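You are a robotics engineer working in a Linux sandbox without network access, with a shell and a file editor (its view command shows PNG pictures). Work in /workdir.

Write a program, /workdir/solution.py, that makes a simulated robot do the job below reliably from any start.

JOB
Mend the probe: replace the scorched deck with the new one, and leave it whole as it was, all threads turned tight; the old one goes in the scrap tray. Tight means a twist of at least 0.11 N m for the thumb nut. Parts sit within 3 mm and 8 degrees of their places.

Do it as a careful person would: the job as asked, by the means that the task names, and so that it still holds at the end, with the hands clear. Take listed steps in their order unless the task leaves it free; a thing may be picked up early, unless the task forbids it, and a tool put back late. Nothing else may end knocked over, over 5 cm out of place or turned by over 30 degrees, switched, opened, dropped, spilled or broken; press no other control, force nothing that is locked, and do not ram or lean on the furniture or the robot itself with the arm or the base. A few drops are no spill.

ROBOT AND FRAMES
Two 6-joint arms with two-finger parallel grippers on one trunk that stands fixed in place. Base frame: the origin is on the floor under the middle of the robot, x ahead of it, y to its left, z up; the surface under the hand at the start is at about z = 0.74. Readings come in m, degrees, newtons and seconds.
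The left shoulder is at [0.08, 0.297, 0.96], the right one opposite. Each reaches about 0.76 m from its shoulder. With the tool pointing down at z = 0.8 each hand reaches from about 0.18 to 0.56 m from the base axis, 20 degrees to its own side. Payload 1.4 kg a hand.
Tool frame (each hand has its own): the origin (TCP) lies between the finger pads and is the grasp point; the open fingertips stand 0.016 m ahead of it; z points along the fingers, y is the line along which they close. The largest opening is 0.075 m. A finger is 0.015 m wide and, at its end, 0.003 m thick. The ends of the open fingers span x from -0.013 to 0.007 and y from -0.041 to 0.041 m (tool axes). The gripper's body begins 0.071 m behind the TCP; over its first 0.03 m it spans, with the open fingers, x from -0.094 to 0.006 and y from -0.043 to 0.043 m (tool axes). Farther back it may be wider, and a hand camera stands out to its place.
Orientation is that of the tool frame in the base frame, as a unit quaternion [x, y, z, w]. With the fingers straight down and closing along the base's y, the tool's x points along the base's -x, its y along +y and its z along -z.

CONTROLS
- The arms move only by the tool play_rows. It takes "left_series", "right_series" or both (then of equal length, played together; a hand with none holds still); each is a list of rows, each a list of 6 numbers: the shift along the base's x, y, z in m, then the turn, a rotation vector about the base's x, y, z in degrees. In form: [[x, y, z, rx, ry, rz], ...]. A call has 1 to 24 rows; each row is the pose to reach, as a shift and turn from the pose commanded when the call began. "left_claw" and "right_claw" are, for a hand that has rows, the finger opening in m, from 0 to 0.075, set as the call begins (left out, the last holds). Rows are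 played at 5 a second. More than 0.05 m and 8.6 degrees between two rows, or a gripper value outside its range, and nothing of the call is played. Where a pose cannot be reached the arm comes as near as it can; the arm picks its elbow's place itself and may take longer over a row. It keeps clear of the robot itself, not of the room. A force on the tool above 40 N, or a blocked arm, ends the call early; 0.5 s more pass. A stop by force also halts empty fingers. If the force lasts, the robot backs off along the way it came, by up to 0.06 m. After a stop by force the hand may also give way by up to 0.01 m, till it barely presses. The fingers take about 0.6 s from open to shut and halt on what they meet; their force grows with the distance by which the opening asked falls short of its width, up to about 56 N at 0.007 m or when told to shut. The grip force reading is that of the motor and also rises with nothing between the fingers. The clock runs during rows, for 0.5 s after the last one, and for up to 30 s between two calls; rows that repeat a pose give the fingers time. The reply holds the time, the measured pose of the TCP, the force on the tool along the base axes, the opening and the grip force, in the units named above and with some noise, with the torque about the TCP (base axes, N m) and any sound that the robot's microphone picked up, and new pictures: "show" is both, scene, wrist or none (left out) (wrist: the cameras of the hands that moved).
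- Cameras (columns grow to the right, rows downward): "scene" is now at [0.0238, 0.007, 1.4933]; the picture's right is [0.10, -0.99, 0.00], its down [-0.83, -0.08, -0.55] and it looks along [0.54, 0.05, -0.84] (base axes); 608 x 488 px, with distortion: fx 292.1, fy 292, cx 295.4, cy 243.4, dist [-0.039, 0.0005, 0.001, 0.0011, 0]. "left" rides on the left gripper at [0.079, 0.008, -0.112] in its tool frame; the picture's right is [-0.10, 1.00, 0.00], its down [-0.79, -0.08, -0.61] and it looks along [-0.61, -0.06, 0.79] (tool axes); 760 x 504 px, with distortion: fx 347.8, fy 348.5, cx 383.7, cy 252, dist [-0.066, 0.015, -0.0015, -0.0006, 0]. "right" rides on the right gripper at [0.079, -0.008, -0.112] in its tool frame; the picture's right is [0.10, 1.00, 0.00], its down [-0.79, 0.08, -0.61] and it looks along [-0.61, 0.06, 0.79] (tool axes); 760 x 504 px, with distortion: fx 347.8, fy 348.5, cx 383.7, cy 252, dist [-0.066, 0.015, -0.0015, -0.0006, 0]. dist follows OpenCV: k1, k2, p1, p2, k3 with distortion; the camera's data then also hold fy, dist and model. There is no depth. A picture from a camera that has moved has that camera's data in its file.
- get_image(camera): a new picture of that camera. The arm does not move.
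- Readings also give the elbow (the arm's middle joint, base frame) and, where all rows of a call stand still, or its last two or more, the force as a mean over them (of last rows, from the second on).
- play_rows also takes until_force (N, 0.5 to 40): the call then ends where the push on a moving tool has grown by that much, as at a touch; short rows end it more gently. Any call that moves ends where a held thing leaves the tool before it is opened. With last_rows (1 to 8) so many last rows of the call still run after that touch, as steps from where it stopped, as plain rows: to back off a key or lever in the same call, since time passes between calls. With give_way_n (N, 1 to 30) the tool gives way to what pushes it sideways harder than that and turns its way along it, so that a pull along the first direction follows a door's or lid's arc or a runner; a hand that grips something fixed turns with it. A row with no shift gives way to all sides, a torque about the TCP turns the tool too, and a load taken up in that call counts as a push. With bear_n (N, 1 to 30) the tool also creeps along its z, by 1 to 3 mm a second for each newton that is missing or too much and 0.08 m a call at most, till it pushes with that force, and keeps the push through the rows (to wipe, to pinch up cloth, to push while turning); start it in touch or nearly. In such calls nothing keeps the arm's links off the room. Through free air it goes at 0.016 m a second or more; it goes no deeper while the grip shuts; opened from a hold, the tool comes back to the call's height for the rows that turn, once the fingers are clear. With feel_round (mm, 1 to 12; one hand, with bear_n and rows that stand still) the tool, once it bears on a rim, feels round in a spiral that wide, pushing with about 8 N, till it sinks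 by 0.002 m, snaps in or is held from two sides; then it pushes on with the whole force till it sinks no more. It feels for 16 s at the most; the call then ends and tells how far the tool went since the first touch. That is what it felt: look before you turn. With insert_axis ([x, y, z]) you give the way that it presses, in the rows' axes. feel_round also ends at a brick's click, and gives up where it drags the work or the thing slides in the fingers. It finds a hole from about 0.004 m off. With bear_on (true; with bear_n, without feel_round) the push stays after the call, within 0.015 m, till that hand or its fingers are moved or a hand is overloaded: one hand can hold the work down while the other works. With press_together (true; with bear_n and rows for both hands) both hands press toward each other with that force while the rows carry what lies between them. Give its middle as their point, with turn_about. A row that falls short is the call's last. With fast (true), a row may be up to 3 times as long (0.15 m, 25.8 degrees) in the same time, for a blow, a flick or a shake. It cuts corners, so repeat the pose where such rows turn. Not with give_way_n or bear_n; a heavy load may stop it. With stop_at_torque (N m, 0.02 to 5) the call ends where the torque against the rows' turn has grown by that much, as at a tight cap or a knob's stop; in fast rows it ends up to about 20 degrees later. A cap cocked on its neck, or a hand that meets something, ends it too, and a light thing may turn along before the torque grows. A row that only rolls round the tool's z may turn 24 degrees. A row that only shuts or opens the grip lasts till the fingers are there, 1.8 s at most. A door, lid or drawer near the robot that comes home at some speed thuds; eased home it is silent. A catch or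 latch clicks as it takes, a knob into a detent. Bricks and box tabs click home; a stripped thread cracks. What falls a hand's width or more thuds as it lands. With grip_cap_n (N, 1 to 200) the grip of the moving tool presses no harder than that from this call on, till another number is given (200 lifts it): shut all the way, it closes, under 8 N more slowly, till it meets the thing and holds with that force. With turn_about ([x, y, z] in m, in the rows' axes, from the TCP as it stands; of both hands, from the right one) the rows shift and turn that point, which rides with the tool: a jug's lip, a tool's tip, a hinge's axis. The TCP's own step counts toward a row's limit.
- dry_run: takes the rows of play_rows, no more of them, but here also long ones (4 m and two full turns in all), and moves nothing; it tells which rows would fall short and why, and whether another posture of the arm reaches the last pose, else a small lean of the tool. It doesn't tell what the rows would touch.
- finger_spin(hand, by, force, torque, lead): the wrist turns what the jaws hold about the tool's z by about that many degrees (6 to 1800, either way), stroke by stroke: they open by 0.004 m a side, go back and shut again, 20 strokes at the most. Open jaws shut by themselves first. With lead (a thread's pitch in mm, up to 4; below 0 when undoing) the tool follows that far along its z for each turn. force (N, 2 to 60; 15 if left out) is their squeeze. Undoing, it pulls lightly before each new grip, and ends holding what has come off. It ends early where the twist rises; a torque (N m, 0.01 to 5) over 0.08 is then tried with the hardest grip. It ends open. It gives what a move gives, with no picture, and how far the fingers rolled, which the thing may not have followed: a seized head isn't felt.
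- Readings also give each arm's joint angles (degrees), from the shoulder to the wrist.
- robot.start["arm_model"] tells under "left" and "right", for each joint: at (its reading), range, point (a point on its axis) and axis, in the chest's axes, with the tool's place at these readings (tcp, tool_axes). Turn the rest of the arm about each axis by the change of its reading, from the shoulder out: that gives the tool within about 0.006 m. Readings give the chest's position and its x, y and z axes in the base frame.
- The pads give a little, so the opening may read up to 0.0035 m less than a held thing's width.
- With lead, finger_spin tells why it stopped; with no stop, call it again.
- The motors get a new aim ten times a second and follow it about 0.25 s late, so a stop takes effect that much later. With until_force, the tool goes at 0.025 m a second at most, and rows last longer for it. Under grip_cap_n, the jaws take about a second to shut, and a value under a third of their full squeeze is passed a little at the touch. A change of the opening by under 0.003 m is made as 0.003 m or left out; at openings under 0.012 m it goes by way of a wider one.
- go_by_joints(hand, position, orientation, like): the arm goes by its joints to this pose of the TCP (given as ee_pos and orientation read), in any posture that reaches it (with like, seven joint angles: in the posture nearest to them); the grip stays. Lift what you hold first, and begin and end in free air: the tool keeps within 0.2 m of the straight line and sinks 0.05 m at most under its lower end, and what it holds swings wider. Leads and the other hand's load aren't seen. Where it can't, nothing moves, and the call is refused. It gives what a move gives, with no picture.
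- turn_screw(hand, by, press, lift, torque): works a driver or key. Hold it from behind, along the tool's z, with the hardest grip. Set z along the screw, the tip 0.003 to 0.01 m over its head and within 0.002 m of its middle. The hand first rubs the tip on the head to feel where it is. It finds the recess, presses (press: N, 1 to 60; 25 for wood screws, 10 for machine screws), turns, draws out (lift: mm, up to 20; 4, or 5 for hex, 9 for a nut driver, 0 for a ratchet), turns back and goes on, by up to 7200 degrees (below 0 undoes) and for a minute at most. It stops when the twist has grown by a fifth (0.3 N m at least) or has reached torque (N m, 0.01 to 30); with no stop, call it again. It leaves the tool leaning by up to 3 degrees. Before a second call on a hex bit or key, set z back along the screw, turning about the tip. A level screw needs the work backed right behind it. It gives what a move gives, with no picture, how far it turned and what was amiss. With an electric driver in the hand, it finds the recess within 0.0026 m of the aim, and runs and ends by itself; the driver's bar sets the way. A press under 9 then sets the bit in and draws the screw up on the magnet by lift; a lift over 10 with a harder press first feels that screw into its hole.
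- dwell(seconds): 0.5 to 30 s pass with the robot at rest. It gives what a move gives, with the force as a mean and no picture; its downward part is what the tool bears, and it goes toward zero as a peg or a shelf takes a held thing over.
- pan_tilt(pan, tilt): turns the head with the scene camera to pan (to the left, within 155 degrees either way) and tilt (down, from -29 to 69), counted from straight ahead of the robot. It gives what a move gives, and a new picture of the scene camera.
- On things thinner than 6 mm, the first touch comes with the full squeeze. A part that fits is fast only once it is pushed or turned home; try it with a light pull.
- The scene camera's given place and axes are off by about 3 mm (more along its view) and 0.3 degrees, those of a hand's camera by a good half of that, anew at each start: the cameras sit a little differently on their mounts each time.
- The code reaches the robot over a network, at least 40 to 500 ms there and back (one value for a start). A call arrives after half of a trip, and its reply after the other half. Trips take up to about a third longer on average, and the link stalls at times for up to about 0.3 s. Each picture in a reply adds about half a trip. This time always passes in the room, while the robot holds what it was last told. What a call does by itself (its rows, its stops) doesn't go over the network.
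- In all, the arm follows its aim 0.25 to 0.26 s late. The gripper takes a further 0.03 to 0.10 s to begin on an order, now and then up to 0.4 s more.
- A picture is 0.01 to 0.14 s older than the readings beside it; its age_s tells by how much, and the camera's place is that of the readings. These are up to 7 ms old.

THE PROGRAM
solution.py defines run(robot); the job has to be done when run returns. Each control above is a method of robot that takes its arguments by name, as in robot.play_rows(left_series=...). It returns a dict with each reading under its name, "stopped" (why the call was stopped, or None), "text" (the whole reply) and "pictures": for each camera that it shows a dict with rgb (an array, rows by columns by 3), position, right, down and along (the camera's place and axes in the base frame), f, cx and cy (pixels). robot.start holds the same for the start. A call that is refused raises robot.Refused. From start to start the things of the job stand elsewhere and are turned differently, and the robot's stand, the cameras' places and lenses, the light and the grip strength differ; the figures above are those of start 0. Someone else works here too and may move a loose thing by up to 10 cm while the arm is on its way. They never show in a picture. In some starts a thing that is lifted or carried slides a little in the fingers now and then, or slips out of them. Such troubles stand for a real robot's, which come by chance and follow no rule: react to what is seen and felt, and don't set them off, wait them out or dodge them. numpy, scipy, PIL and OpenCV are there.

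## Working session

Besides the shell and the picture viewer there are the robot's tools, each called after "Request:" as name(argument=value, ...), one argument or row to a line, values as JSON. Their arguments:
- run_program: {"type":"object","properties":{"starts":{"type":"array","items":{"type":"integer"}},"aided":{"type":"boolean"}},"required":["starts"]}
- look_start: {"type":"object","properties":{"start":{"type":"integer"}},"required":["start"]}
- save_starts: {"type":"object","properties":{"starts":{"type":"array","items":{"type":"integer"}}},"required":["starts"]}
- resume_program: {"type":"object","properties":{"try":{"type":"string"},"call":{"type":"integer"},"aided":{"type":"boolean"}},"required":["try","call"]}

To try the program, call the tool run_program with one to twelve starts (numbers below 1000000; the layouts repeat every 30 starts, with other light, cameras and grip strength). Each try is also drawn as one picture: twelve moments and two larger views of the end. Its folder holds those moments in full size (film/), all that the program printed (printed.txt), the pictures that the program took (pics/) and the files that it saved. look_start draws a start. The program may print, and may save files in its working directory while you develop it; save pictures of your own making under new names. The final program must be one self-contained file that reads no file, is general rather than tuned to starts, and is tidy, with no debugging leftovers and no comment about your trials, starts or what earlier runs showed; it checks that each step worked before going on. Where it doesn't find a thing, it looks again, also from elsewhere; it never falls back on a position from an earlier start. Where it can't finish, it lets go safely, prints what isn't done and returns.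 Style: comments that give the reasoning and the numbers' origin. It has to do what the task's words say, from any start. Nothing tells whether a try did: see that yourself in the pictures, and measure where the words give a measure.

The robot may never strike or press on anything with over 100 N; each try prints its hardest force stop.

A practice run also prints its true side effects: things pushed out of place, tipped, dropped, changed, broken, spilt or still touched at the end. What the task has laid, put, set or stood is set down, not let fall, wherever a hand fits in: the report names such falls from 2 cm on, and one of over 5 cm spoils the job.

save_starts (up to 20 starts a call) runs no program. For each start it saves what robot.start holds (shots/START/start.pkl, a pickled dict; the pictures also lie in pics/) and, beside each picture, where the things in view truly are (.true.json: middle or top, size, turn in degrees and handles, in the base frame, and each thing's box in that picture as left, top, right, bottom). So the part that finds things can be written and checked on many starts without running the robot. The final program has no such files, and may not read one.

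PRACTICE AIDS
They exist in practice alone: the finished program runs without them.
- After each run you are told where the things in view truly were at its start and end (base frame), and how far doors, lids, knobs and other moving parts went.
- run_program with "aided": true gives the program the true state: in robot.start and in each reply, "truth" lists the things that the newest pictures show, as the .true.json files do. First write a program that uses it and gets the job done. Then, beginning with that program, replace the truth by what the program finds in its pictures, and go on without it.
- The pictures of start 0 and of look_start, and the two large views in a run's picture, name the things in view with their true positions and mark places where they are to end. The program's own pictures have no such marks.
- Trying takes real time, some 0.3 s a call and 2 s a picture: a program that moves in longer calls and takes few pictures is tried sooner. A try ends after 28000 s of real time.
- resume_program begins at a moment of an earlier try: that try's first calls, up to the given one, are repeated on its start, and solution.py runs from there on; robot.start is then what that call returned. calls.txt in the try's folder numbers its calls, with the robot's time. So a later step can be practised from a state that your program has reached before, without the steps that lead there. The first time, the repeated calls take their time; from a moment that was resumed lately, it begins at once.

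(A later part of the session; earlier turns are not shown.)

```bash
cd /workdir && cat src/d_arm.py src/e_plan.py
```

```text
# ---------------------------------------------------------------------------------------------
# An arm: joint-space aims that allow for friction, and a model of where the tool truly is
# ---------------------------------------------------------------------------------------------

JOINTS = [0, 1, 3, 4, 5, 6]  # of the seven angles read, the third never moves
# Measured in free air: by how much each joint stops short of its aim, and N m per radian of lag.
LAG = rad([0.2, 0.75, 0.5, 0.55, 0.45, 0.4])
STIFFNESS = np.array([80.0, 80, 80, 10, 10, 10])
# A finger's outline as the hand's camera sees it: tool x, outward from the pad, tool z.
FINGER = MM * np.array([(6.7, 22.2, -47.9), (6.6, 7.2, -11.8), (6.5, 2.4, 15.5), (5.8, 0, 15.6),
                        (-4.4, 0, 15.6), (-16.6, 0, 2.1), (-34.5, 1, -17.8)])
# Points on the hand, to keep it off things: its body and wrist, its camera, and one finger.
BODY = MM * np.vstack([lattice([-94, -61, -27, 6], [-45, -15, 15, 45], [-71, -105, -140, -180]),
                       lattice([-95, -70], [-45, -15, 15, 45], [-51]),
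                       lattice([64, 94], [-23, 0, 23], [-97, -127]), [(40, 0, -105)]])
FINGER_SKIN = np.vstack([FINGER, MM * np.array([(-4.4, 3, 15.6), (-16.6, 4, 2.1), (6.6, 5, 2), (6.6, 15, -30),
                                                (-15, 9, -15), (-52, 4, -39), (-20, 15, -40), (7, 30, -62)])])


def hand_points(R, opening):
    finger = FINGER_SKIN + [0, opening / 2, 0]
    return np.vstack([BODY, finger, finger * [1, -1, 1]]) @ R.T


class Arm:
    def __init__(self, robot, side):
        self.robot, self.side = robot, side
        model, chest = robot.start["arm_model"][side], np.array(robot.start["chest position"])
        self.q0, limits = rad(np.array(model["at"])[JOINTS]), rad(np.array(model["range"])[JOINTS])
        self.middle, self.half = limits.mean(1), np.ptp(limits, axis=1) / 2
        self.points, self.axes = np.array(model["point"])[JOINTS] + chest, unit(np.array(model["axis"])[JOINTS])
        self.p0 = np.array(model["tcp"]) + chest
        self.R0 = Rotation.from_matrix(np.array(model["tool_axes"]).T).as_matrix()
        self.shoulder, self.outward = self.points[0, :2], np.sign(self.points[0, 1])
        wrist = self.points[5] + self.axes[5] * ((self.points[4] - self.points[5]) @ self.axes[5])
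        self.wrist = self.R0.T @ (wrist - self.p0)  # where the last two axes meet
        self.links = np.r_[apart(self.points[1], self.shoulder),
                           norm(np.diff([*self.points[1:4], wrist], axis=0), axis=1)]
        angles = self.plane_angles(self.p0, self.R0)
        self.signs = np.sign(self.plane_angles(*self.forward(self.q0 + 0.01)[:2]) - angles)
        self.zeros = self.q0 - self.signs * angles
        # What the readings miss: six joint offsets and the sag of three joints; then the place of the
        # thing being watched. A Kalman filter learns them from things that stand upright on the table.
        self.x = np.zeros(11)
        self.P = np.diag(np.r_[rad([1.5, 1, 1, 1.5, 1.5, 2, 0.3, 0.3, 0.7]), 0, 0] ** 2)
        self.other = self.watched = self.held = self.in_hand = None
        self.load, self.barred = 0.0, []
        self.read(robot.start)
        self.aim, self.aim_known = self.q.copy(), False
        view = View(robot.start["pictures"][side])
        self.eye_R, self.eye_t = self.R.T @ view.R, self.R.T @ (view.t - self.p)
        self.find_own_camera(view)

    def forward(self, q):
        """Tool position, orientation and Jacobian."""
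        R, t, axes, points = np.eye(3), np.zeros(3), [], []
        for axis, point, turn in zip(self.axes, self.points, rot(self.axes * (q - self.q0)[:, None])):
            axes.append(R @ axis)
            points.append(R @ point + t)
            t, R = t + R @ (point - turn @ point), R @ turn
        p = R @ self.p0 + t
        return p, R @ self.R0, np.vstack([np.cross(axes, p - np.array(points)).T, np.transpose(axes)])

    def error_terms(self, q):
        """How the nine unknowns bend the joints; sag grows with the lever that gravity has."""
        terms = np.eye(6, 9)
        terms[1:4, 6:] = np.diag(self.forward(q)[2][2, 1:4] / 0.3)
        return terms

    def true_pose(self, q):
        return self.forward(q + self.error_terms(q) @ self.x[:9])

    def plane_angles(self, p, R):
        """The joints by plane geometry, but for their zeros and signs; the elbow's is 0 out of reach."""
        ahead, upper, fore, hand = self.links
        wrist = p + R @ self.wrist - np.r_[self.shoulder, self.points[1, 2]]
        bearing = np.arctan2(wrist[1], wrist[0])
        across = np.cos(bearing) * R[1] - np.sin(bearing) * R[0]
        slope = np.arctan2(np.cos(bearing) * R[0, 2] + np.sin(bearing) * R[1, 2], R[2, 2]) % (2 * np.pi)
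        x, z = np.hypot(*wrist[:2]) - ahead - hand * np.sin(slope), wrist[2] - hand * np.cos(slope)
        bend = np.arccos(np.clip((x * x + z * z - upper ** 2 - fore ** 2) / (2 * upper * fore), -1, 1))
        lean = np.arctan2(x, z) - np.arctan2(fore * np.sin(bend), upper + fore * np.cos(bend))
        return np.array([bearing, lean, bend, slope - lean - bend, np.arcsin(across[2]), np.arctan2(*across[:2])])

    def reach(self, p, R):
        """Rough joint angles for a pose, or None if it is out of reach. The elbow stays bent by 12
        degrees, and 2 degrees of each range are left for the lead of the aims."""
        angles = self.plane_angles(p, R)
        q = self.zeros + self.signs * angles
        return q if angles[2] > rad(12) and (np.abs(q - self.middle) < self.half - rad(2)).all() else None

    def solve(self, p, R):
        """The readings at which the tool truly has this pose."""
        q = self.reach(p, R)
        if q is None:
            raise Trouble(f"{np.round(p, 3)} is out of the {self.side} arm's reach")
        p1, R1, J = self.forward(q)
        q = q + np.linalg.solve(J, np.r_[p - p1, rotvec(R @ R1.T)])
        return q - self.error_terms(q) @ self.x[:9]

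    def carried(self):
        """The pose of the held part."""
        return self.p + self.R @ self.in_hand[0], self.R @ self.in_hand[1]

    def note_grip(self, p, R):
        self.in_hand = self.R.T @ (p - self.p), self.R.T @ R

    def holding(self, p, heading, pitch=None):
        """The tool's pose, at this heading, that holds its part upright at p; or, given the hand's pitch,
        with its lowest corner on the table and its middle over p."""
        if pitch is None:
            R = turned(heading - heading_of(self.in_hand[1].T)) @ self.in_hand[1].T
            return p - R @ self.in_hand[0], R
        R = orient(heading, pitch)
        corners = (self.in_hand[0] + self.held.corners() @ self.in_hand[1].T) @ R.T
        return p - np.r_[corners.mean(0)[:2], corners[:, 2].min()], R

    def held_as(self):
        """The pitch of the hand, and the part's yaw from its heading, when the held part is upright."""
        return pitch_of(self.in_hand[1].T), wrap(-heading_of(self.in_hand[1].T))

    def bearing(self, xy):
        return deg(np.arctan2(*(xy[:2] - self.shoulder)[::-1]))

    def read(self, reply):
        """Joint angles come to 0.1 degree and the TCP to 0.1 mm; the two together give finer angles."""
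        def get(name):
            return np.array(reply[f"{self.side}_{name}"])

        q = rad(get("joint angles")[JOINTS])
        p, R, J = self.forward(q)
        turn = rotvec(Rotation.from_quat(get("orientation")).as_matrix() @ R.T)
        self.q = q + np.linalg.lstsq(np.vstack([J[:3] / 5e-5, J[3:] / 6e-4, np.eye(6) / 5e-4]),
                                     np.r_[(get("ee_pos") - p) / 5e-5, turn / 6e-4, np.zeros(6)], rcond=None)[0]
        self.opening, self.force, self.torque = float(get("opening")), get("force"), get("ft_torque")
        self.p, self.R, self.J = self.true_pose(self.q)
        self.reply = reply

    def jump(self, q):
        """In free air only. go_by_joints takes an absolute pose, so after it the aim is known again."""
        p, R, _ = self.forward(q)
        self.read(self.robot.go_by_joints(hand=self.side, position=p.tolist(),
                                          orientation=Rotation.from_matrix(R).as_quat().tolist()))
        self.aim, self.aim_known = q, True

    def rows(self, a, b, limit):
        """The way from the joint angles a to b, in steps that shift and turn the tool by less than the limit."""
        (p0, R0, _), (p1, R1, _) = self.forward(a), self.forward(b)
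        stops = np.linspace(a, b, int(max(np.array([norm(p1 - p0), norm(rotvec(R1 @ R0.T))]) / limit)) + 2)
        return [b] if len(stops) == 2 else [row for step in zip(stops, stops[1:]) for row in self.rows(*step, limit)]

    def play(self, aims, opening=None, squeeze=None, fast=False, look=False):
        """Pass through these joint aims, a row or more for each. With look, return the camera's view."""
        limit = np.array([0.05, rad(8.6)]) * (2.9 if fast else 0.97)
        aims = np.array([*aims] + [aims[-1]] * look)  # a still row lets the arm settle for the picture
        aims = self.middle + np.clip(aims - self.middle, rad(0.5) - self.half, self.half - rad(0.5))
        rows = [row for step in zip([self.aim, *aims], aims) for row in self.rows(*step, limit)]
        while rows:
            batch, rows = rows[:24], rows[24:]
            p0, R0, _ = self.forward(self.aim)
            series = [np.r_[p - p0, deg(rotvec(R @ R0.T))].tolist() for p, R, _ in map(self.forward, batch)]
            options = {f"{self.side}_claw": opening, "grip_cap_n": squeeze, "fast": fast or None,
                       "show": "wrist" if look and not rows else None}
            self.read(self.robot.play_rows(**{f"{self.side}_series": series},
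                                           **{k: v for k, v in options.items() if v is not None}))
            self.aim = batch[-1]
            if self.reply["stopped"]:
                self.guess_aim(self.reply)
                self.other.guess_aim(self.reply)
                raise Trouble(f"the {self.side} arm was stopped: {self.reply['stopped']}")
            if any("out of reach" in name for name in self.reply):  # the call has ended at a row that fell short
                log("   !! SHORT", [v for k, v in self.reply.items() if "out of reach" in k])
                self.guess_aim(self.reply)
                self.barred.append(aims[-1])
                if rows or np.abs(aims[-1] - self.q).max() > rad(5):
                    raise Trouble(f"the {self.side} arm can't get there")
        return self.view(self.reply) if look else None

    def guess_aim(self, reply):
        """A call that ends early resets the aim. The forces read are the motors' own, so they tell where to."""
        self.read(reply)
        self.aim, self.aim_known = self.q - self.J.T @ np.r_[self.force, self.torque] / STIFFNESS, False

    def lead(self, path, press=0.0):
        """Aims for a path of joint angles: ahead by the lag of each joint that moves, and by what
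        the joints must yield to the load and to a push of so many newtons straight down."""
        n, lift = len(path) - 1, self.load - press
        return [b + np.clip((b - a) * n / rad(0.3), -1, 1) * LAG + self.forward(b)[2][2] * lift / STIFFNESS
                for a, b in zip(path, path[1:])]

    def path(self, poses):
        return [self.q, *(self.solve(p, R) for p, R in poses)]

    def go(self, p, R=None, step=0.02, **options):
        """Move the tool along a straight line, so far in each row."""
        turn = rotvec((self.R if R is None else R) @ self.R.T)
        n = int(max(norm(p - self.p) / step, norm(turn) / rad(7))) + 1
        poses = [(self.p + (p - self.p) * k / n, rot(turn * k / n) @ self.R) for k in range(1, n + 1)]
        return self.play(self.lead(self.path((self.toward(p, R), R) for p, R in poses)), **options)

    def settle(self, p, R, side=0.001, height=0.0015, tries=5):
        """The joints stick and slip, so that a move lands about 1 mm off at random and a move of that
        size does nothing. Come in anew, from above and aside, until one lands well."""
        shift = np.zeros(3)
        for k in range(tries):
            miss = p - self.p
            if norm(miss[:2]) < side and abs(miss[2]) < height:
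                return
            way = []
            if norm(miss) < 0.006:
                across = R[:, 1] * np.sign(miss @ R[:, 1]) * (abs(miss @ R[:, 1]) > 0.6 * side)
                way = [(p + 0.007 * UP - 0.003 * across, R)] * 2
                shift += 0.5 * miss * (k > 0)
            start = way[0][0] if way else self.p
            n = int(norm(p - start) / 0.008) + 2
            way += [(start + (p + shift - start) * i / n, R) for i in range(1, n + 1)]
            self.play(self.lead(self.path(way)))

    def toward(self, p, R):
        """p, drawn back toward the shoulder as far as reach demands."""
        inward = unit(np.r_[self.shoulder - p[:2], 0])
        points = (p + back * inward for back in np.arange(0, 0.2, 0.004))
        return next((point for point in points if self.reach(point, R) is not None), p)

    def above(self, p, R, height):
        """The way from p up to this height."""
        levels = np.linspace(p[2], max(p[2], height), max(int(np.ceil((height - p[2]) / 0.028)), 0) + 1)
        return [self.toward(np.r_[p[:2], z], R) for z in levels]

    def column(self, p, R, height):
        return [self.solve(point, R) for point in self.above(p, R, height)]

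    def rise(self, height):
        if self.p[2] < height - 0.005:
            self.play(self.lead(self.column(self.p + 0.004 * UP, self.R, height + 0.001)) or [self.aim])
        if not self.aim_known:
            self.jump(self.q)

    def travel(self, p, R, height, **options):
        """Up to this height, across by the joints (which meets no limit on the way), and down to p."""
        down = self.column(p, R, height)[::-1]
        self.rise(height)
        start, end = self.q, down[0]
        n = int(max(norm(self.true_pose(end)[0] - self.p) / 0.035, np.abs(end - start).max() / rad(7))) + 1
        across = [start + (end - start) * k / n for k in range(n + 1)]
        for k, q in enumerate(across):
            p1, R1, _ = self.true_pose(q)
            if 0 < k < n and p1[2] < height - 0.005:
                across[k] = self.column(p1, R1, height)[-1]
        return self.play(self.lead(across) + [end] * (len(down) > 1) + self.lead(down), **options)

    def roll(self, p, start, end, press=0.0, lift=0.0):
        """Aims that turn the upright hand about p from one heading to another, and the last angles.
        The TCP lies 40 mm off the wrist's axis, so all joints take part."""
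        n = max(int(np.ceil(abs(end - start) / 24)), 1)
        path = self.path([(p + lift * UP * min(1, (n - k) / 2), orient(start + (end - start) * k / n))
                          for k in range(n + 1)])[1:]
        return self.lead(path[:1] * 2, press) + self.lead(path, press), path[-1]

    def hold(self, rows=1, **options):
        return self.play([self.aim] * rows, **options)

    def relax(self, rows=1, load=0.0, **options):
        """Aim where the arm is, so that it pushes on nothing; from now on it bears a load of so many newtons."""
        self.load = load
        return self.play(self.lead([self.q] * 2) * rows, **options)

    def grips(self, width):
        return abs(self.opening - width + 0.001) < 0.003  # the pads give by about a millimetre

    def view(self, reply):
        view = View(reply["pictures"][self.side])
        view.R, view.t = self.R @ self.eye_R, self.p + self.R @ self.eye_t
        for sign in (1, -1):
            finger = np.vstack([FINGER, MM * np.array([(7, 30, -62), (7, 2, -62), (-70, 2, -60)])])
            corners = self.p + ((finger + [0, self.opening / 2, 0]) * [1, sign, 1]) @ self.R.T
            view.block(corners[1:7])
            view.block(corners[[0, 1, 6, 7, 8, 9]])
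        view.blocked[345:] = 1  # from this row on the gripper's body fills the picture
        return view

    def find_own_camera(self, view):
        """The camera sits up to a few mm from where it is said to; the fingers' outline shows where."""
        shape = Shape()
        for sign in (1, -1):
            corners = (FINGER + [0, self.opening / 2, 0]) * [1, sign, 1] / MM
            for a, b in zip(corners, corners[1:]):
                shape.line(*(a, b)[::sign], DARK)
        fit = Fit(view, shape, self.p, self.R, (3, 3, 0.01, 0.01), (16, 5))
        if fit.good > 0.6:
            self.eye_t = self.eye_t - self.R.T @ (fit.p - self.p)

    def errors(self, p):
        """How the nine unknowns shift and tilt what the camera sees at p."""
        return np.vstack([self.J[:3] + np.cross(self.J[3:].T, p - self.p).T, self.J[3:5]])

    def doubt(self, p):
        """Of height (mm) and tilt (degrees) seen at p: twice what the filter doubts, and a little more."""
        H = self.errors(p) @ self.error_terms(self.q)
        spread = 2 * np.sqrt(np.diag(H @ self.P[:9, :9] @ H.T))
        return 2 + spread[2] / MM, 0.7 + deg(spread[3:].max())

    def learn(self, view, fit, thing, height=0.0):
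        """The fit is of a thing that stands upright, so high over the table, and has not moved since
        it became the watched one. Correct the model by it, and the view and the fit to match."""
        if thing is not self.watched:
            self.watched, self.x[9:] = thing, fit.p[:2]
            self.P[9:], self.P[:, 9:] = 0, 0
            self.P[9, 9] = self.P[10, 10] = 0.02 ** 2
        moves = self.errors(fit.p)
        H = np.c_[moves @ self.error_terms(self.q), -np.eye(5, 2)]
        miss = np.r_[at(self.x[9:], height) - fit.p, np.cross(fit.R[:, 2], UP)[:2]]
        # Noise: the fit's (neighbouring edge points err alike, hence the 9), backlash, and the model's.
        noise = (np.linalg.inv(fit.edges.information / 9 + np.diag([0.05 ** -2] * 3 + [0.3 ** -2] * 3))[:5, :5]
                 + moves @ np.diag(rad([0.1, 0.07, 0.05, 0.06, 0.1, 0.12]) ** 2) @ moves.T
                 + np.diag(np.r_[0.3 * MM, 0.3 * MM, 0.8 * MM, rad([0.1, 0.1])] ** 2))
        S = H @ self.P @ H.T + noise
        if miss @ np.linalg.solve(S, miss) > 30:  # five standard deviations: it has moved or does not stand upright
            log("   SURPRISE", miss * 1e3)
            self.watched = None
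            return
        gain = self.P @ H.T @ np.linalg.inv(S)
        self.x, self.P = self.x + gain @ miss, self.P - gain @ S @ gain.T
        p, R = self.p, self.R
        self.p, self.R, self.J = self.true_pose(self.q)
        for posed, place in ((view, "t"), (fit, "p")):
            setattr(posed, place, self.p + self.R @ R.T @ (getattr(posed, place) - p))
            posed.R = self.R @ R.T @ posed.R



# ---------------------------------------------------------------------------------------------
# Choosing grips and places. Costs are in rough units of "one drawback": 90 degrees of swing of
# the hand from straight out, 20 degrees of pitch, or 0.2 m more to travel.
# ---------------------------------------------------------------------------------------------

SWINGS = (0, 20, -20, 45, -45, 70, -70, 95, -95)
STEEPEST = np.array([-32, 49])  # pitched any more, the hand's body or its camera would meet the table
PITCHES = (0, 15, 27, 37, 44, 49)


def anyhow(arm, pitch, twist):
    """The goal of a part for which any grip will do."""
    return 0.0


def overpitch(pitch):
    return abs(pitch - np.clip(pitch, *STEEPEST))


def grip_point(part, p, R):
    """Where the TCP must be for the pads to meet the part, standing at p, just above the fingertips."""
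    pad = MM * np.array([-4 * R[2, 0], 0, 11.5])
    lowest = (FINGER[2:5] * [1, 0, 1] @ R[2]).min()
    return np.r_[p[:2] - (R @ pad)[:2], p[2] + part.grip - lowest]


def hindrance(arm, part, p, swing, pitch, others, opening=None):
    """The cost of having the hand on a part at p, for a stretched arm and for things that stand close or in the
    camera's way; infinite if the arm can't get there or would come within 8 mm of something on its way down."""
    R = orient(arm.bearing(p) + swing, pitch)
    tcp = grip_point(part, p, R)
    q = arm.reach(tcp + 0.006 * unit(np.r_[tcp[:2] - arm.shoulder, 0]), R)  # 6 mm to spare
    if q is None or any(np.abs(q - barred).max() < rad(12) for barred in arm.barred):
        return np.inf
    way = np.array(arm.above(tcp, R, TABLE + 0.17 + part.fallen * (0.01 + part.face / 2)))
    if arm.reach(way[-1], R) is None:
        return np.inf
    points = way[:, None] + hand_points(R, opening or part.opening)
    if (points[..., 0] < np.where(points[..., 2] < 0.87, 0.18, 0.145)).any():  # the robot's own body
        return np.inf
    least = min([thing.gap(points).min() for thing in others], default=1)
    if least < 0.008:
        return np.inf
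    sight = np.linspace(tcp, tcp + R @ arm.eye_t, 8)
    hidden = any(thing.gap(sight).min() < 0.003 for thing in others if isinstance(thing, Part))
    stretch = max(40 - deg(arm.plane_angles(tcp, R)[2]), 0) / 25
    return max(0.025 - least, 0) / 0.006 + 3 * hidden + stretch
```

```bash
cd /workdir && cat src/f_job.py
```

```text
# ---------------------------------------------------------------------------------------------
# The bench: what stands where, and how things are found, taken and stood somewhere
# ---------------------------------------------------------------------------------------------

class Bench:
    def __init__(self, robot):
        self.robot = robot
        self.arms = self.worker, self.helper = Arm(robot, "left"), Arm(robot, "right")
        self.worker.other, self.helper.other = self.helper, self.worker
        # The lowest deck is taken with the hand leaning back, or the rod would meet the hand's body.
        self.old = Part("scorched deck", GREEN, 25, 10, 18, 30, 2, 30, pitch=-12)
        self.new = Part("new deck", GREEN, 25, 10, 18, 30, 2, 30, pitch=-12)
        self.decks = [Part("camera deck", PURPLE, 25, 10, 18, 48, 2, 30),
                      Part("compass deck", BLUE, 25, 10, 18, 66, 2, 30),
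                      Part("radio deck", YELLOW, 25, 10, 18, 84, 2, 30)]
        self.shell = Part("shell", None, 29, 72, 72, 30, 50, 15)
        self.lid = Part("lid", RED, 29, 10, 10, 102, 2.5, 30)
        self.nut = Part("nut", None, 11.7, 14, 14, 117, 1.5, 30)
        self.probe, self.tray = Probe([self.old, *self.decks], self.shell, self.lid, self.nut), Tray()
        self.stack, self.on_table = self.probe.stack, [self.probe, self.new, self.tray]
        self.table = None

    def others(self, thing):
        return [other for other in self.on_table if other is not thing and other.p is not None
                and not (other is self.probe and thing in self.stack)]

    def holder(self, part):
        return next((arm for arm in self.arms if arm.held is part), None)

    # ----- Seeing

    def survey(self, things, pan=0):
        """With the hands out of the way, map the table and find these things by the scene camera.
        Returns those that it does not find."""
        for arm in self.arms:
            self.rest(arm)
        view = View(self.robot.pan_tilt(pan=pan, tilt=56)["pictures"]["scene"])
        self.table, missing = Table(view), []
        for thing in things:
            fits = [Fit(view, thing.shape(marks=False), p, R, (5, 3, 0.3, 5), (4,))
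                    for p, R in thing.candidates(view, AHEAD, 0.55)
                    if -thing.radius - 0.04 < self.table.room(p) < 0.005
                    and all(apart(p, other.p) > 0.035 for other in self.others(thing))]
            fit = max(fits, key=lambda fit: fit.good, default=None)
            log("survey", thing.name, [(f.p[:2] * 1e3, round(f.good, 2)) for f in fits])
            if fit is None or thing.merit(view, fit) < (0.5 if thing is self.tray else 0.55):
                note(view, fit, "survey " + thing.name, None)
                missing.append(thing)
            else:
                thing.p, thing.R = at(fit.p), turned(yaw_of(fit.R)) if thing is self.tray else thing.R
        return missing

    def locate(self, arm, view, thing, reach=0.045, floor=0.0):
        """Find a thing that stands within reach of where it was, so high up, in a hand's picture.
        Returns by how much it stands higher than that."""
        for other in self.others(thing):
            if other not in (self.tray, self.shell) and (other.p - view.t) @ view.R[:, 2] > 0.05:
                view.block(other.hull())

        def free(p):  # the tray's label has round letters, like the nut's hole
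            return all(other.gap(at(p)) > 0.005 for other in self.others(thing)
                       if other is not self.tray or thing is self.nut)

        fit = find_thing(view, thing, reach, floor, arm.doubt(thing.p), free)
        note(view, fit, "locate " + thing.name, thing.p)
        if thing.fallen:
            lying = find_fallen(view, thing, reach, arm.doubt(thing.p), free, fit.p, arm.bearing(thing.p) + 180)
            note(view, lying, "fallen " + thing.name, thing.p)
            log("   merits %.2f %.2f" % (thing.merit(view, fit), thing.merit(view, lying)))
            # A part that was last seen lying has the benefit of the doubt.
            if thing.merit(view, lying) + 0.2 * (tilt_of(thing.R) > 60) > max(thing.merit(view, fit), 0.55):
                thing.p, thing.R = lying.p, lying.R
                return 0.0
        if thing.merit(view, fit) < (0.55 if reach > 0.02 else 0.45):  # on bare table a fit gets up to 0.4
            raise Lost(thing)
        if thing.fallen and tilt_of(thing.R) > 5:
            thing.R = np.eye(3)
        thing.fallen &= norm(view.t - fit.p) > 0.25  # only a close look proves that it stands
        if thing.keyed:
            R = fit.R @ turned(key_yaw(view, fit.p, fit.R, thing.hue))
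            fit = Fit(view, thing.shape(), fit.p, R, (1, 1, arm.doubt(thing.p)[1], 3), (3,))
            note(view, fit, "keyed " + thing.name, thing.p)
        excess = fit.p[2] - TABLE - floor
        if thing is not self.tray:
            arm.learn(view, fit, thing, floor)
        thing.p = fit.p
        if thing.keyed or thing is self.tray:
            thing.R = turned(yaw_of(fit.R))
        return excess

    def search(self, thing):
        """Look for a thing that is hidden or has been moved or dropped: with a hand's camera from several
        sides, and in between with the scene camera. That one is too far off to tell the nut or the shell."""
        if thing.p is None:  # the one place that the scene camera does not see is behind the probe
            thing.p = at(AHEAD) if self.probe.p is None else at(self.probe.p + 0.08 * unit(self.probe.p * [1, 1, 0]))
        for swing, pan in ((0, 0), (60, 20), (-60, -20)):
            for arm in sorted(self.arms, key=lambda arm: apart(thing.p, arm.shoulder)):
                # From 0.06 m before it and 0.19 m up, the picture takes in 0.13 m all round it.
                yaw = arm.bearing(thing.p) + swing
                pitch = np.clip(250 * (apart(thing.p, arm.shoulder) - 0.38), 0, 25)
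                p, R = at(thing.p - turned(yaw) @ [0.06 + 0.006 * pitch, 0, 0], 0.19), orient(yaw, pitch)
                if arm.held is None and arm.reach(p, R) is not None:
                    view, arm.watched = self.travel(arm, p, R, opening=0.075, look=True), None
                    for reach in (0.04, 0.14):
                        with suppress(Lost):
                            self.locate(arm, view, thing, reach)
                            return
                    break
            if thing.hue is not None and not self.survey([thing], pan) and not thing.fallen:
                return
        thing.fallen = thing not in (self.tray, self.probe)
        raise Trouble(f"the {thing.name} is nowhere to be seen on the table")

    def see_held(self, arm, view):
        """Find the held part in the fingers, in which it may have slid."""
        part, (p, R) = arm.held, arm.carried()
        shape = part.fallen_shape(view, p, R) if part.fallen else part.shape()
        fit = Fit(view, shape, p, R, (2, 2, 1, 2))
        if fit.good < 0.6 and not part.fallen:
            fit = max(fit, Fit(view, shape, p, R, (6, 6, 8, 8), (22, 10, 4)), key=lambda fit: fit.good)
        note(view, fit, "held " + part.name, p)
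        if arm.opening < part.width - 0.005:
            raise Trouble(f"the {part.name} is not in the fingers")
        part.p, part.R = (fit.p, fit.R) if fit.good > 0.45 else (p, R)
        arm.note_grip(part.p, part.R)
        if part is not self.shell:
            view.block(part.hull())

    # ----- Moving, gripping and setting down

    def travel_height(self, arm):
        """Of the TCP, for the fingers and all that hangs from them to pass 20 mm over the probe."""
        hang = 0.017 if arm.held is None else max(0.017, norm(arm.in_hand[0]) + 0.005)
        return TABLE + self.probe.top + 0.02 + hang

    def travel(self, arm, p, R, **options):
        self.rest(arm.other)
        return arm.travel(p, R, self.travel_height(arm), **options)

    def rest(self, arm):
        """Out to the side, where the arm hides nothing and is not in the other's way."""
        R = orient(40 * arm.outward)
        p = at(np.r_[arm.shoulder, 0] - 0.25 * R[:, 0], 0.24)
        if norm(arm.p - p) > 0.03:
            arm.travel(p, R, self.travel_height(arm))

    def hover(self, arm, part, p, R):
        """Bring the open hand over a part that was last seen at p, and find it from there."""
        view = self.travel(arm, grip_point(part, p, R) + 0.05 * UP, R, opening=part.opening, look=True)
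        self.locate(arm, view, part)

    def close_on(self, arm, part, R, look, higher=0.0):
        """Come down on a part, looking again on the way, for it may be moved at any time; then grip it."""
        def target():
            return grip_point(part, part.foot(part.p, part.R) + higher * UP, R)

        look(arm.go(target() + 0.02 * UP, R, look=True))
        for _ in range(3):
            arm.settle(target(), R, 0.0015)
            look(arm.hold(look=True))
            if norm((target() - arm.p) / [0.0028, 0.0028, 0.0018]) < 1:
                break
        arm.note_grip(part.p, part.R)
        view = arm.relax(5, opening=0.0, squeeze=part.squeeze, look=True)
        log("   shut", part.name, (target() - arm.p) * 1e3, arm.opening)
        arm.watched = None
        if not arm.grips(part.width):
            arm.relax(3, opening=part.opening)
            raise Trouble(f"the fingers missed the {part.name}")
        arm.held, arm.load = part, WEIGHT * (part is self.probe)
        (self.stack if part in self.stack else self.on_table).remove(part)
        self.see_held(arm, view)

    def release(self, arm, opening=None):
        part, (p, R) = arm.held, arm.carried()
        part.p, part.R = p, R if part.fallen else turned(yaw_of(R))
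        arm.relax(3, opening=opening or part.opening)
        arm.held = arm.watched = None

    def set_down(self, arm, p, heading, pitch=None, opening=None):
        """Stand the held part at p, which is just below it, and look that it stands."""
        part, (tcp, R) = arm.held, arm.holding(p, heading, pitch)
        for depth in (0.004, 0.010, 0.016):
            arm.go(tcp - depth * UP, R, step=0.006)
            log("   down", (arm.p - tcp) * 1e3, arm.force)
            if arm.p[2] > tcp[2] - depth + 0.0025:  # the arm stops short: the part stands
                break
        if arm.p[2] > tcp[2] + 0.008:
            self.table.take(p, part.radius + 0.01)
            raise Trouble(f"something lies where the {part.name} was to go")
        self.release(arm, opening)
        self.on_table.append(part)
        lift = 0.035 + 0.06 * abs(R[2, 0])  # the camera of a pitched hand is low, and would not see into the tray
        view = arm.play(arm.lead(arm.column(arm.p, arm.R, arm.p[2] + lift)), look=True)
        self.locate(arm, view, part, 0.025, p[2] - TABLE)

    def fetch(self, part, goal):
        """Get a part into a hand so that it can go on to its goal, by way of other places if need be."""
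        for _ in range(10):
            arm = self.holder(part)
            if arm is not None:
                if goal(arm, *arm.held_as()) < np.inf:
                    return arm
                self.park(arm, goal)
            p, yaw = part.p, yaw_of(part.R)
            grip = self.best_grip(part, p, yaw, goal) or self.best_grip(part, p, yaw, anyhow)
            if grip is None:
                raise Trouble(f"no hand can get at the {part.name}")
            _, arm, swing, pitch = grip
            log("PICK", part.name, arm.side, swing, pitch, part.p * 1e3, "cost %.1f" % grip[0])
            R = orient(arm.bearing(p) + swing, pitch)
            self.hover(arm, part, p, R)
            if apart(part.p, p) < 0.012 and abs(wrap(yaw_of(part.R) - yaw)) < 10:  # else the choice is made anew
                self.close_on(arm, part, R, lambda view: self.locate(arm, view, part, 0.012))
        raise Trouble(f"the {part.name} can't be brought into the right grip")

    def park(self, arm, goal):
        """Stand the held part near the probe, so that it can be taken from there for its goal."""
        part, (pitch, twist) = arm.held, arm.held_as()
        spots = self.free_spots(part, 0.022)
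        spots = spots[(apart(spots, arm.shoulder) > 0.19) & (apart(spots, self.worker.shoulder) < 0.47)]

        def surcharge(p, swing):
            cost = hindrance(arm, part, p, swing, pitch, self.others(part))
            grip = self.best_grip(part, p, arm.bearing(p) + swing + twist, goal) if cost < np.inf else None
            return cost + 0.3 * grip[0] if grip else np.inf

        best = cheapest([(apart(p, self.probe.p) / 0.2 + abs(swing) / 180 + max(0.05 - self.table.room(p), 0) / 0.04,
                          p, swing) for p in spots for swing in SWINGS], surcharge)
        if best is None:
            raise Trouble(f"there is no room on the table for the {part.name}")
        _, p, swing = best
        log("PARK", part.name, arm.side, swing, p * 1e3, "cost %.1f" % best[0])
        heading = arm.bearing(p) + swing
        self.see_held(arm, self.travel(arm, *arm.holding(p + 0.02 * UP, heading), look=True))
        self.set_down(arm, p, heading)

    def stand_up(self, part):
        """Right a fallen part. The hand takes it pitched one way and sets it down pitched the other way,
        which turns it by up to 90 degrees; so a deck upside down goes by way of its rim."""
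        for _ in range(8):
            if not part.fallen:
                return
            arm, p, axis = self.holder(part), part.foot(part.p, part.R), part.R[:, 2]
            if arm is not None:
                self.lay_down(arm)
                continue
            grip = self.righting_grip(part, part.p, part.R)
            if grip is None:
                break
            _, arm, swing, pitch = grip
            log("RIGHT", part.name, arm.side, swing, pitch, p * 1e3, axis, "cost %.1f" % grip[0])
            R = orient(arm.bearing(p) + swing, pitch)
            self.hover(arm, part, p, R)
            if part.fallen and apart(part.foot(part.p, part.R), p) < 0.015 and norm(part.R[:, 2] - axis) < 0.15:
                self.close_on(arm, part, R, lambda view: self.locate(arm, view, part, 0.012))
        raise Trouble(f"the {part.name} has fallen over and can't be stood up")

    def lay_down(self, arm):
        """Set a fallen part down as far righted as this grip allows: upright, on its side, or as it lay."""
        part, upright = arm.held, arm.held_as()[0]
        pitches = [upright - np.sign(upright) * tilt for tilt in (0, 90, 180)]
        pitch = next((pitch for pitch in pitches if overpitch(pitch) < 15), 0)
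        stands = pitch == upright
        higher = 0 if stands else part.radius - 0.005  # on its rim a part is held higher: 1 mm gives 0.4 degrees
        pitch = np.clip(pitch, *STEEPEST + np.array([-400, 400]) * higher)
        spots = self.free_spots(part, 0.022 + part.face / 4)[::5]

        def surcharge(p, swing):
            tcp, R = arm.holding(p, arm.bearing(p) + swing, pitch)
            pose = tcp + R @ arm.in_hand[0], R @ arm.in_hand[1]
            cost = self.awkward(arm, part, part.foot(*pose), swing, pitch)
            if stands or cost == np.inf:
                return cost
            grip = self.righting_grip(part, *pose)
            return cost + 0.3 * grip[0] if grip else np.inf

        best = cheapest([(apart(p, part.p) / 0.2 + abs(swing) / 180 + max(0.06 - self.table.room(p), 0) / 0.02,
                          p, swing) for p in spots for swing in SWINGS], surcharge)
        if best is None:
            raise Trouble(f"there is no room on the table for the {part.name}")
        _, p, swing = best
        log("LAY", part.name, arm.side, swing, pitch, upright, p * 1e3, "cost %.1f" % best[0])
        heading = arm.bearing(p) + swing
        self.see_held(arm, self.travel(arm, *arm.holding(p + 0.02 * UP, heading, pitch), look=True))
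        self.set_down(arm, p, heading, pitch)

    # ----- Choosing

    def awkward(self, arm, part, p, swing, pitch):
        """The hindrance of a hand that may come so low that it needs bare table under its body too."""
        R = orient(arm.bearing(p) + swing, pitch)
        points = grip_point(part, p, R) + hand_points(R, part.opening)
        low = points[(points[:, 2] < TABLE + 0.04) & (apart(points, p) > 0.07)]
        return hindrance(arm, part, p, swing, pitch, self.others(part)) + 4 * (self.table.room(low) < 0).any()

    def righting_grip(self, part, p, R):
        """The cheapest (cost, arm, swing, pitch) to take a fallen part: the fingers close across its axis,
        and what a stroke can't right is a drawback for every 10 degrees."""
        foot, options = part.foot(p, R), []
        for arm in self.arms:
            along = deg(np.arctan2(R[1, 2], R[0, 2])) - arm.bearing(foot)
            for swing in SWINGS if abs(R[2, 2]) > 0.98 else wrap(along + np.array([0, 180])):
                for pitch in (*STEEPEST, 0, 27):
                    left = overpitch(pitch_of(R.T @ orient(arm.bearing(foot) + swing, pitch)))
                    options.append((abs(swing) / 90 + left / 10 + (arm is self.helper), arm, swing, pitch))
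        return cheapest(options, lambda arm, swing, pitch: self.awkward(arm, part, foot, swing, pitch))

    def best_grip(self, part, p, yaw, goal):
        """The cheapest (cost, arm, swing, pitch) to take a part that stands so. goal(arm, pitch, twist) is
        the cost of what is to be done with it then; twist is the part's yaw from the hand's heading."""
        options = [(abs(swing) / 90 + abs(pitch) / 20 + (arm is self.helper)
                    + goal(arm, pitch, wrap(yaw - arm.bearing(p) - swing)), arm, swing, pitch)
                   for arm in self.arms for swing in SWINGS for pitch in {part.pitch, *PITCHES}]

        def surcharge(arm, swing, pitch):
            tips = p + np.outer([1, -1], turned(arm.bearing(p) + swing)[:, 1]) * (part.radius + 0.03)
            cramped = np.sum(self.table.room(tips) < -0.005) * (part is not self.probe)
            return cramped + hindrance(arm, part, p, swing, pitch, self.others(part))

        return cheapest([option for option in options if option[0] < np.inf], surcharge)

    def free_spots(self, part, gap):
        """Where the part would stand on bare table, this far from everything else, and farther from
        the two things that the hand must get at while all the rest stands about."""
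        spots = self.table.spots(part.radius + 0.008)
        for other in self.others(part):
            spots = spots[other.gap(spots) > part.radius + gap + 0.03 * (other in (self.probe, self.new))]
        return spots
```

```bash
cd /workdir && sed -n 1,290p src/g_job.py
```

```text
# ---------------------------------------------------------------------------------------------
# The job
# ---------------------------------------------------------------------------------------------

STROKE = 108  # degrees to either side; the wrist rolls 118
UNDO, DO_UP = 1, -1  # the thread is right-handed: 0.8 mm a turn, 5 mm long
# Where the two hands meet, for a left working arm: well within both arms' reach, clear of the trunk, and
# so high that the camera under the level hand passes over the tray.
MEETING, LIFT = np.array([0.35, 0.21]), 0.1
TIGHT, TIGHTEN_TO = 0.11, 0.19  # N m; the readings scatter by 0.03, hence the margin


class Job(Bench):
    origin = spot = None  # where the probe stood, and where it is worked on
    caught = None  # a part that has slipped and hangs on top of the key rod or of the decks
    hands_together = False

    # ----- Where the probe stands

    def find_things(self):
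        missing = [self.probe, self.tray, self.new]
        for pan in (0, 20, -20):
            missing = missing and self.survey(missing, pan)
        for thing in missing:
            self.search(thing)
        self.origin = self.probe.p

    def choose_spot(self):
        """Choose the working arm and the probe's place: that arm lifts straight up over the rod only within
        0.33 m of its shoulder."""
        probe, rest = self.probe, self.others(self.probe)
        self.worker, self.helper = sorted(self.arms, key=lambda arm: apart(probe.p, arm.shoulder))
        spots = np.vstack([probe.p, self.table.spots(probe.radius + 0.012)])
        near = apart(spots, self.worker.shoulder)
        gap = np.min([thing.gap(spots) for thing in rest], axis=0)
        fit = (near > 0.22) & (near < 0.33) & (gap > probe.radius + 0.03)
        cost = apart(spots, probe.p) / 0.2 + abs(near - 0.29) / 0.08 + np.maximum(0.12 - gap, 0) / 0.02

        def bother(p):
            """What it costs to get at the new deck and the tray, with the probe standing at p."""
            origin, probe.p = probe.p, p
            grip, drop = self.best_grip(self.new, self.new.p, 0, anyhow), min(self.tray_drops().values())
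            probe.p = origin
            return min(grip[0] if grip else 20, 20) + min(drop, 20)

        least = bother(None)
        best = cheapest(list(zip(cost[fit], spots[fit])), lambda p: 0.5 * (bother(p) - least))
        if best is None:
            raise Trouble("there is no free place to work on the probe")
        self.spot = best[1]
        log("SPOT", self.worker.side, self.spot * 1e3, "cost %.1f" % best[0])

    def move_probe(self, p):
        """Carry the probe by its nut, without turning it, and low, so that it would stay upright if it slipped."""
        probe, start = self.probe, at(self.probe.p)
        if apart(start, p) < 0.005 and probe in self.on_table:
            return

        def goal(arm, pitch, twist):
            swing = wrap(-twist - arm.bearing(p))
            turn = abs(swing - np.clip(swing, -95, 95))
            return turn / 10 + hindrance(arm, probe, p, np.clip(swing, -95, 95), pitch, self.others(probe))

        arm = self.fetch(probe, goal)
        heading = arm.bearing(p) + np.clip(wrap(-arm.held_as()[1] - arm.bearing(p)), -95, 95)
        start = at(probe.p)
        way = np.linspace(start, p, 20)
        clear = (all(thing.gap(way).min() > probe.radius + 0.02 for thing in self.others(probe))
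                 and (self.table.room(way[apart(way, start) > 0.1]) > probe.radius).all())
        height = (0.018 if clear else self.tray.top + 0.02) * UP
        log("CARRY", p * 1e3, heading, height)
        self.see_held(arm, arm.go(*arm.holding(start + height, heading_of(arm.R)), step=0.01, look=True))
        self.see_held(arm, arm.go(*arm.holding(p + height, heading), look=True))
        self.set_down(arm, p, heading)

    def calibrate(self):
        """Four looks at the standing probe, from all round, show most of the arm's errors."""
        arm, probe = self.worker, self.probe
        for swing in (100, 35, -35, -100):
            R = orient(arm.bearing(probe.p) + swing)
            self.locate(arm, self.travel(arm, at(probe.p, 0.165), R, opening=self.nut.opening, look=True), probe)
        log("CALIBRATED", deg(arm.x[:9]))

    # ----- The nut

    def see_nut(self, view):
        """Find the probe under the open hand; returns by how much the nut stands above the lid."""
        probe = self.probe
        fit = Fit(view, probe.shape(), probe.p, np.eye(3), (3, 4, 1.5, 1), (16, 6))
        note(view, fit, "lid", probe.p)
        if fit.good < 0.5:
            raise Lost(probe)
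        if probe in self.on_table:
            self.worker.watched = None
            self.worker.learn(view, fit, probe)
        # In the other hand it may lean, and then it is the place straight under the nut that counts.
        probe.p = at(fit.p) if probe in self.on_table else fit.p + ROD_TOP * (fit.R[:, 2] - UP)
        face = Shape().ring(11.7, 126).ring(HOLE, 126)  # of the nut when it is down on the lid
        nut = Fit(view, face, fit.p + 0.0025 * UP, fit.R, (0.3, 3, 0.01, 0.01), (8, 3))
        note(view, nut, "nut", fit.p)
        if nut.good < 0.5:
            raise Trouble("the nut is not on the rod")
        log("   RISE %.2f" % ((nut.p - fit.p) @ fit.R[:, 2] * 1e3))
        return (nut.p - fit.p) @ fit.R[:, 2]

    def over_nut(self, swing):
        """Bring the open hand over the nut, swung so far from straight out; returns the nut's rise."""
        R = orient(self.worker.bearing(self.probe.p) + swing)
        return self.see_nut(self.travel(self.worker, at(self.probe.p, 0.16), R, opening=self.nut.opening, look=True))

    def strokes(self, way):
        """Turn the nut with the probe on the table, pressing down so that the base does not turn along.
        Yields the nut's rise before each stroke."""
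        arm, shift, rise = self.worker, np.zeros(3), self.over_nut(-way * STROKE)
        start, end = arm.bearing(self.probe.p) + way * STROKE * np.array([-1, 1])
        yield rise
        arm.settle(grip_point(self.probe, self.probe.p, orient(start)), orient(start))
        for k in range(20):  # eleven strokes are the whole thread
            press = 13 if way == UNDO and rise < 0.0005 else 8
            aims, last = arm.roll(np.r_[self.probe.p[:2], arm.p[2]], start, end, press)
            arm.play([arm.aim, arm.q, *aims, aims[-1], last], opening=0.0, squeeze=200, fast=True)
            p = grip_point(self.probe, self.probe.p, orient(start))
            aims, _ = arm.roll(p + shift, end, start, lift=0.003)
            view = arm.play([arm.aim, *aims], opening=self.nut.opening, fast=True, look=True)
            shift += 0.4 * (p - arm.p)
            rise = self.see_nut(view)
            yield rise
        raise Trouble("the nut does not follow the thread")

    def unscrew(self):
        spare = 0  # strokes made with the nut at the top of the thread
        for k, rise in enumerate(self.strokes(UNDO)):
            if k == 3 and rise < 0.0007:  # three strokes are 1.4 mm: the base turns along
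                self.in_both_hands(UNDO)
                raise Trouble("the nut was too tight to be undone on the table")
            spare = spare + 1 if k and rise > 0.0044 else 0
            if spare > 2:
                return

    def screw_down(self):
        for rise in self.strokes(DO_UP):
            if rise < 0.0014:  # a stroke is 0.5 mm and must not meet the lid, or it spins the probe
                return

    def take_base(self):
        """The helper comes in level and takes the base of the lifted probe, which it sees from the side."""
        arm, (p, R) = self.helper, self.worker.carried()
        shape = Shape().solid(29, 0, 30).ring(29, 0, DARK).ring(29, 30).flank(29, 0, 30, DARK).flank(29, 0, 30, DARK)
        for part in (self.new, *self.decks, self.lid):
            r, z0, z1 = np.array([part.radius, part.seat, part.seat + part.face]) / MM
            shape.solid(r, z0, z1).ring(r, z0).ring(r, z1).flank(r, z0, z1)
        level = orient(arm.bearing(p), 80)
        arm.travel(p + 0.013 * UP - 0.12 * level[:, 2], level, self.travel_height(arm), opening=0.075)
        self.hands_together = True
        # This arm's errors are not measured, so the first look may be 30 mm and 6 degrees off.
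        shifts = MM * lattice([0], [-18, 0, 18], [-18, 0, 18]) @ turned(arm.bearing(p)).T
        doubt, spans = (10, 8, 4, 1), (24, 8)
        for back in (0.07, 0.04, 0.015, 0.0):
            turn = rot(np.cross(UP, R[:, 2])) @ level
            tcp = p + 0.013 * R[:, 2] - turn @ [-0.002, 0, 0.008 + back]
            view = arm.go(tcp, turn, step=0.012, look=True)
            if norm(arm.p - tcp) > 0.008:
                raise Trouble("the other hand does not get to the base")
            fit = max((Fit(view, shape, p + shift, R, doubt, spans) for shift in shifts), key=lambda fit: fit.good)
            note(view, fit, "base", p)
            if fit.good > 0.5:
                p, R, shifts, doubt, spans = fit.p, fit.R, [0], (4, 4, 1, 1), (16, 5)
            elif back > 0.03:  # closer than that the hand shades the probe, and the last fit will do
                raise Trouble("the other hand does not see the probe")
        arm.relax(6, opening=0.0, squeeze=40)
        log("   helper shut", arm.opening)
        if not arm.grips(2 * self.probe.radius):
            raise Trouble("the other hand missed the base")

    def regrip(self, heading):
        """With the base in the other hand: let go of the nut, turn back to this heading, and take it anew."""
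        arm, probe = self.worker, self.probe
        p, probe.p = arm.p, arm.carried()[0]
        for lift in (0.003, 0.02, 0.02):
            arm.relax(3, opening=self.nut.opening)
            view = arm.play(arm.roll(p + lift * UP, heading_of(arm.R), heading)[0], fast=True, look=True)
            with suppress(Trouble):
                self.see_nut(view)
            arm.settle(grip_point(probe, probe.p, orient(heading)), orient(heading), 0.002, 0.002)
            arm.relax(5, opening=0.0)
            arm.note_grip(probe.p, np.eye(3))
            if arm.grips(self.nut.width):
                return
        raise Trouble("the fingers missed the nut")

    def wring(self, start, end):
        """Turn the nut against the other hand, feeling the twist in both wrists; returns the last twist."""
        arm, way, twists = self.worker, np.sign(end - start), [0.0]
        self.helper.relax(load=WEIGHT)
        arm.load = 0
        for stroke in range(9 if way == DO_UP else 1):  # nine strokes are 3 mm of thread
            if stroke:
                self.regrip(start)
            p, heading = arm.p, start
            while abs(end - heading) > 4:
                step = way * min(24 if max(twists[-2:]) < 0.09 or way == UNDO else 10, abs(end - heading))
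                aims, _ = arm.roll(p, heading, heading + step)
                arm.play(aims[1:] + aims[-1:] * 2)
                self.helper.read(arm.reply)
                heading += step
                twists.append(way * (self.helper.torque[2] - arm.torque[2]) / 2)
                log("   twist %.0f %.3f" % (heading - start, twists[-1]), arm.torque, self.helper.torque, "lag %.2f" % deg(arm.aim[5] - arm.q[5]), (arm.p - p) * 1e3, truth("base", "nut"))
                if abs(wrap(heading_of(arm.R) - heading)) > 12:  # 0.4 N m would hold it back by 3 degrees
                    raise Trouble("the wrist does not follow")
                # A long turn at one twist is the fingers slipping on the nut: they give no more.
                if way == DO_UP and (np.mean(twists[-2:]) > TIGHTEN_TO or sum(np.array(twists) > TIGHT + 0.03) > 12):
                    return np.mean(twists[-2:])
        return np.mean(twists[-2:])

    def part_hands(self):
        """The helper lets go of the base and backs off, but not before the other hand has the nut."""
        worker, helper = self.worker, self.helper
        if helper.grips(2 * self.probe.radius) and not worker.grips(self.nut.width):
            self.regrip(worker.bearing(worker.p))
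        worker.relax(load=WEIGHT)
        helper.relax(4, opening=0.075)
        back = helper.p - 0.1 * helper.R[:, 2]
        if helper.reach(back, helper.R) is not None:  # else it has not come near yet
            helper.go(back)
        self.hands_together = False

    def in_both_hands(self, way):
        """The table's friction holds the base against no more than about 0.1 N m, and a hand that lies level
        can't get down to it there. So one hand lifts the probe by the nut, and the other holds the base."""
        arm, meeting = self.worker, at(MEETING * [1, self.worker.outward], LIFT)
        # The stroke is short on the inner side, where the hand's body would pass close over the other hand.
        swings = sorted(arm.outward * np.array([STROKE, -48]))[::way]
        self.over_nut(swings[0])
        self.spot = at(self.probe.p)
        self.close_on(arm, self.probe, orient(arm.bearing(self.spot) + swings[0]), self.see_nut)
        self.see_held(arm, arm.go(arm.p + LIFT * UP, step=0.012, look=True))
        start, end = arm.bearing(meeting) + swings
        self.see_held(arm, arm.go(*arm.holding(meeting, start), look=True))
        self.take_base()
        twist = self.wring(start, end)
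        self.part_hands()
        self.lower_probe(arm, self.spot)
        return twist

    def lower_probe(self, arm, p):
        """Bring the held probe over p at the height that it has, and stand it there."""
        self.rest(arm.other)
        heading = heading_of(arm.R) + arm.bearing(p) - arm.bearing(arm.p)
        arm.go(*arm.holding(np.r_[p[:2], arm.carried()[0][2]], heading))
        self.see_held(arm, arm.go(*arm.holding(p + 0.012 * UP, heading), step=0.015, look=True))
        self.set_down(arm, p, heading)

    def tighten(self):
        if self.in_both_hands(DO_UP) < TIGHT + 0.02:
            raise Trouble("the nut does not come tight")

    # ----- Parts off and on

    def see_probe(self, view):
        """A close look past what the hand holds; returns how far the probe is off the table."""
        fit = Fit(view, self.probe.shape(), self.probe.p, np.eye(3), (3, 1.5, 0.3, 1))
        note(view, fit, "probe", self.probe.p)
        if fit.good < 0.4:
            raise Lost(self.probe)
        self.probe.p = at(fit.p)
        return fit.p[2] - TABLE

    def slide(self, height, heading, step=0.005, look=False):
        """Move the held part along the rod; returns by how much it stays above that height."""
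        arm = self.worker
        p, R = arm.holding(at(self.probe.p, height), heading)
        view = arm.go(p, R, step=step, look=look)
        log("   slide %.0f" % (height * 1e3), (arm.p - p) * 1e3, arm.force)
        if look:
            self.see_held(arm, view)
            if self.see_probe(view) > 0.003:
                raise Trouble(f"the probe comes up with the {arm.held.name}")
        return arm.p[2] - p[2]

    def wiggle(self, heading):
        """Circle round the rod, barely bearing down, so that a rim that has caught on a deck slips off it."""
        arm = self.worker
        p, R = arm.holding(at(self.probe.p), heading)
        middle = np.r_[p[:2], arm.p[2] - 0.001]
        arm.play(arm.lead(arm.path((middle + turned(yaw) @ [0.002, 0, 0], R) for yaw in range(0, 361, 60))))

    def take_off(self, part):
        log("OFF", part.name)
```

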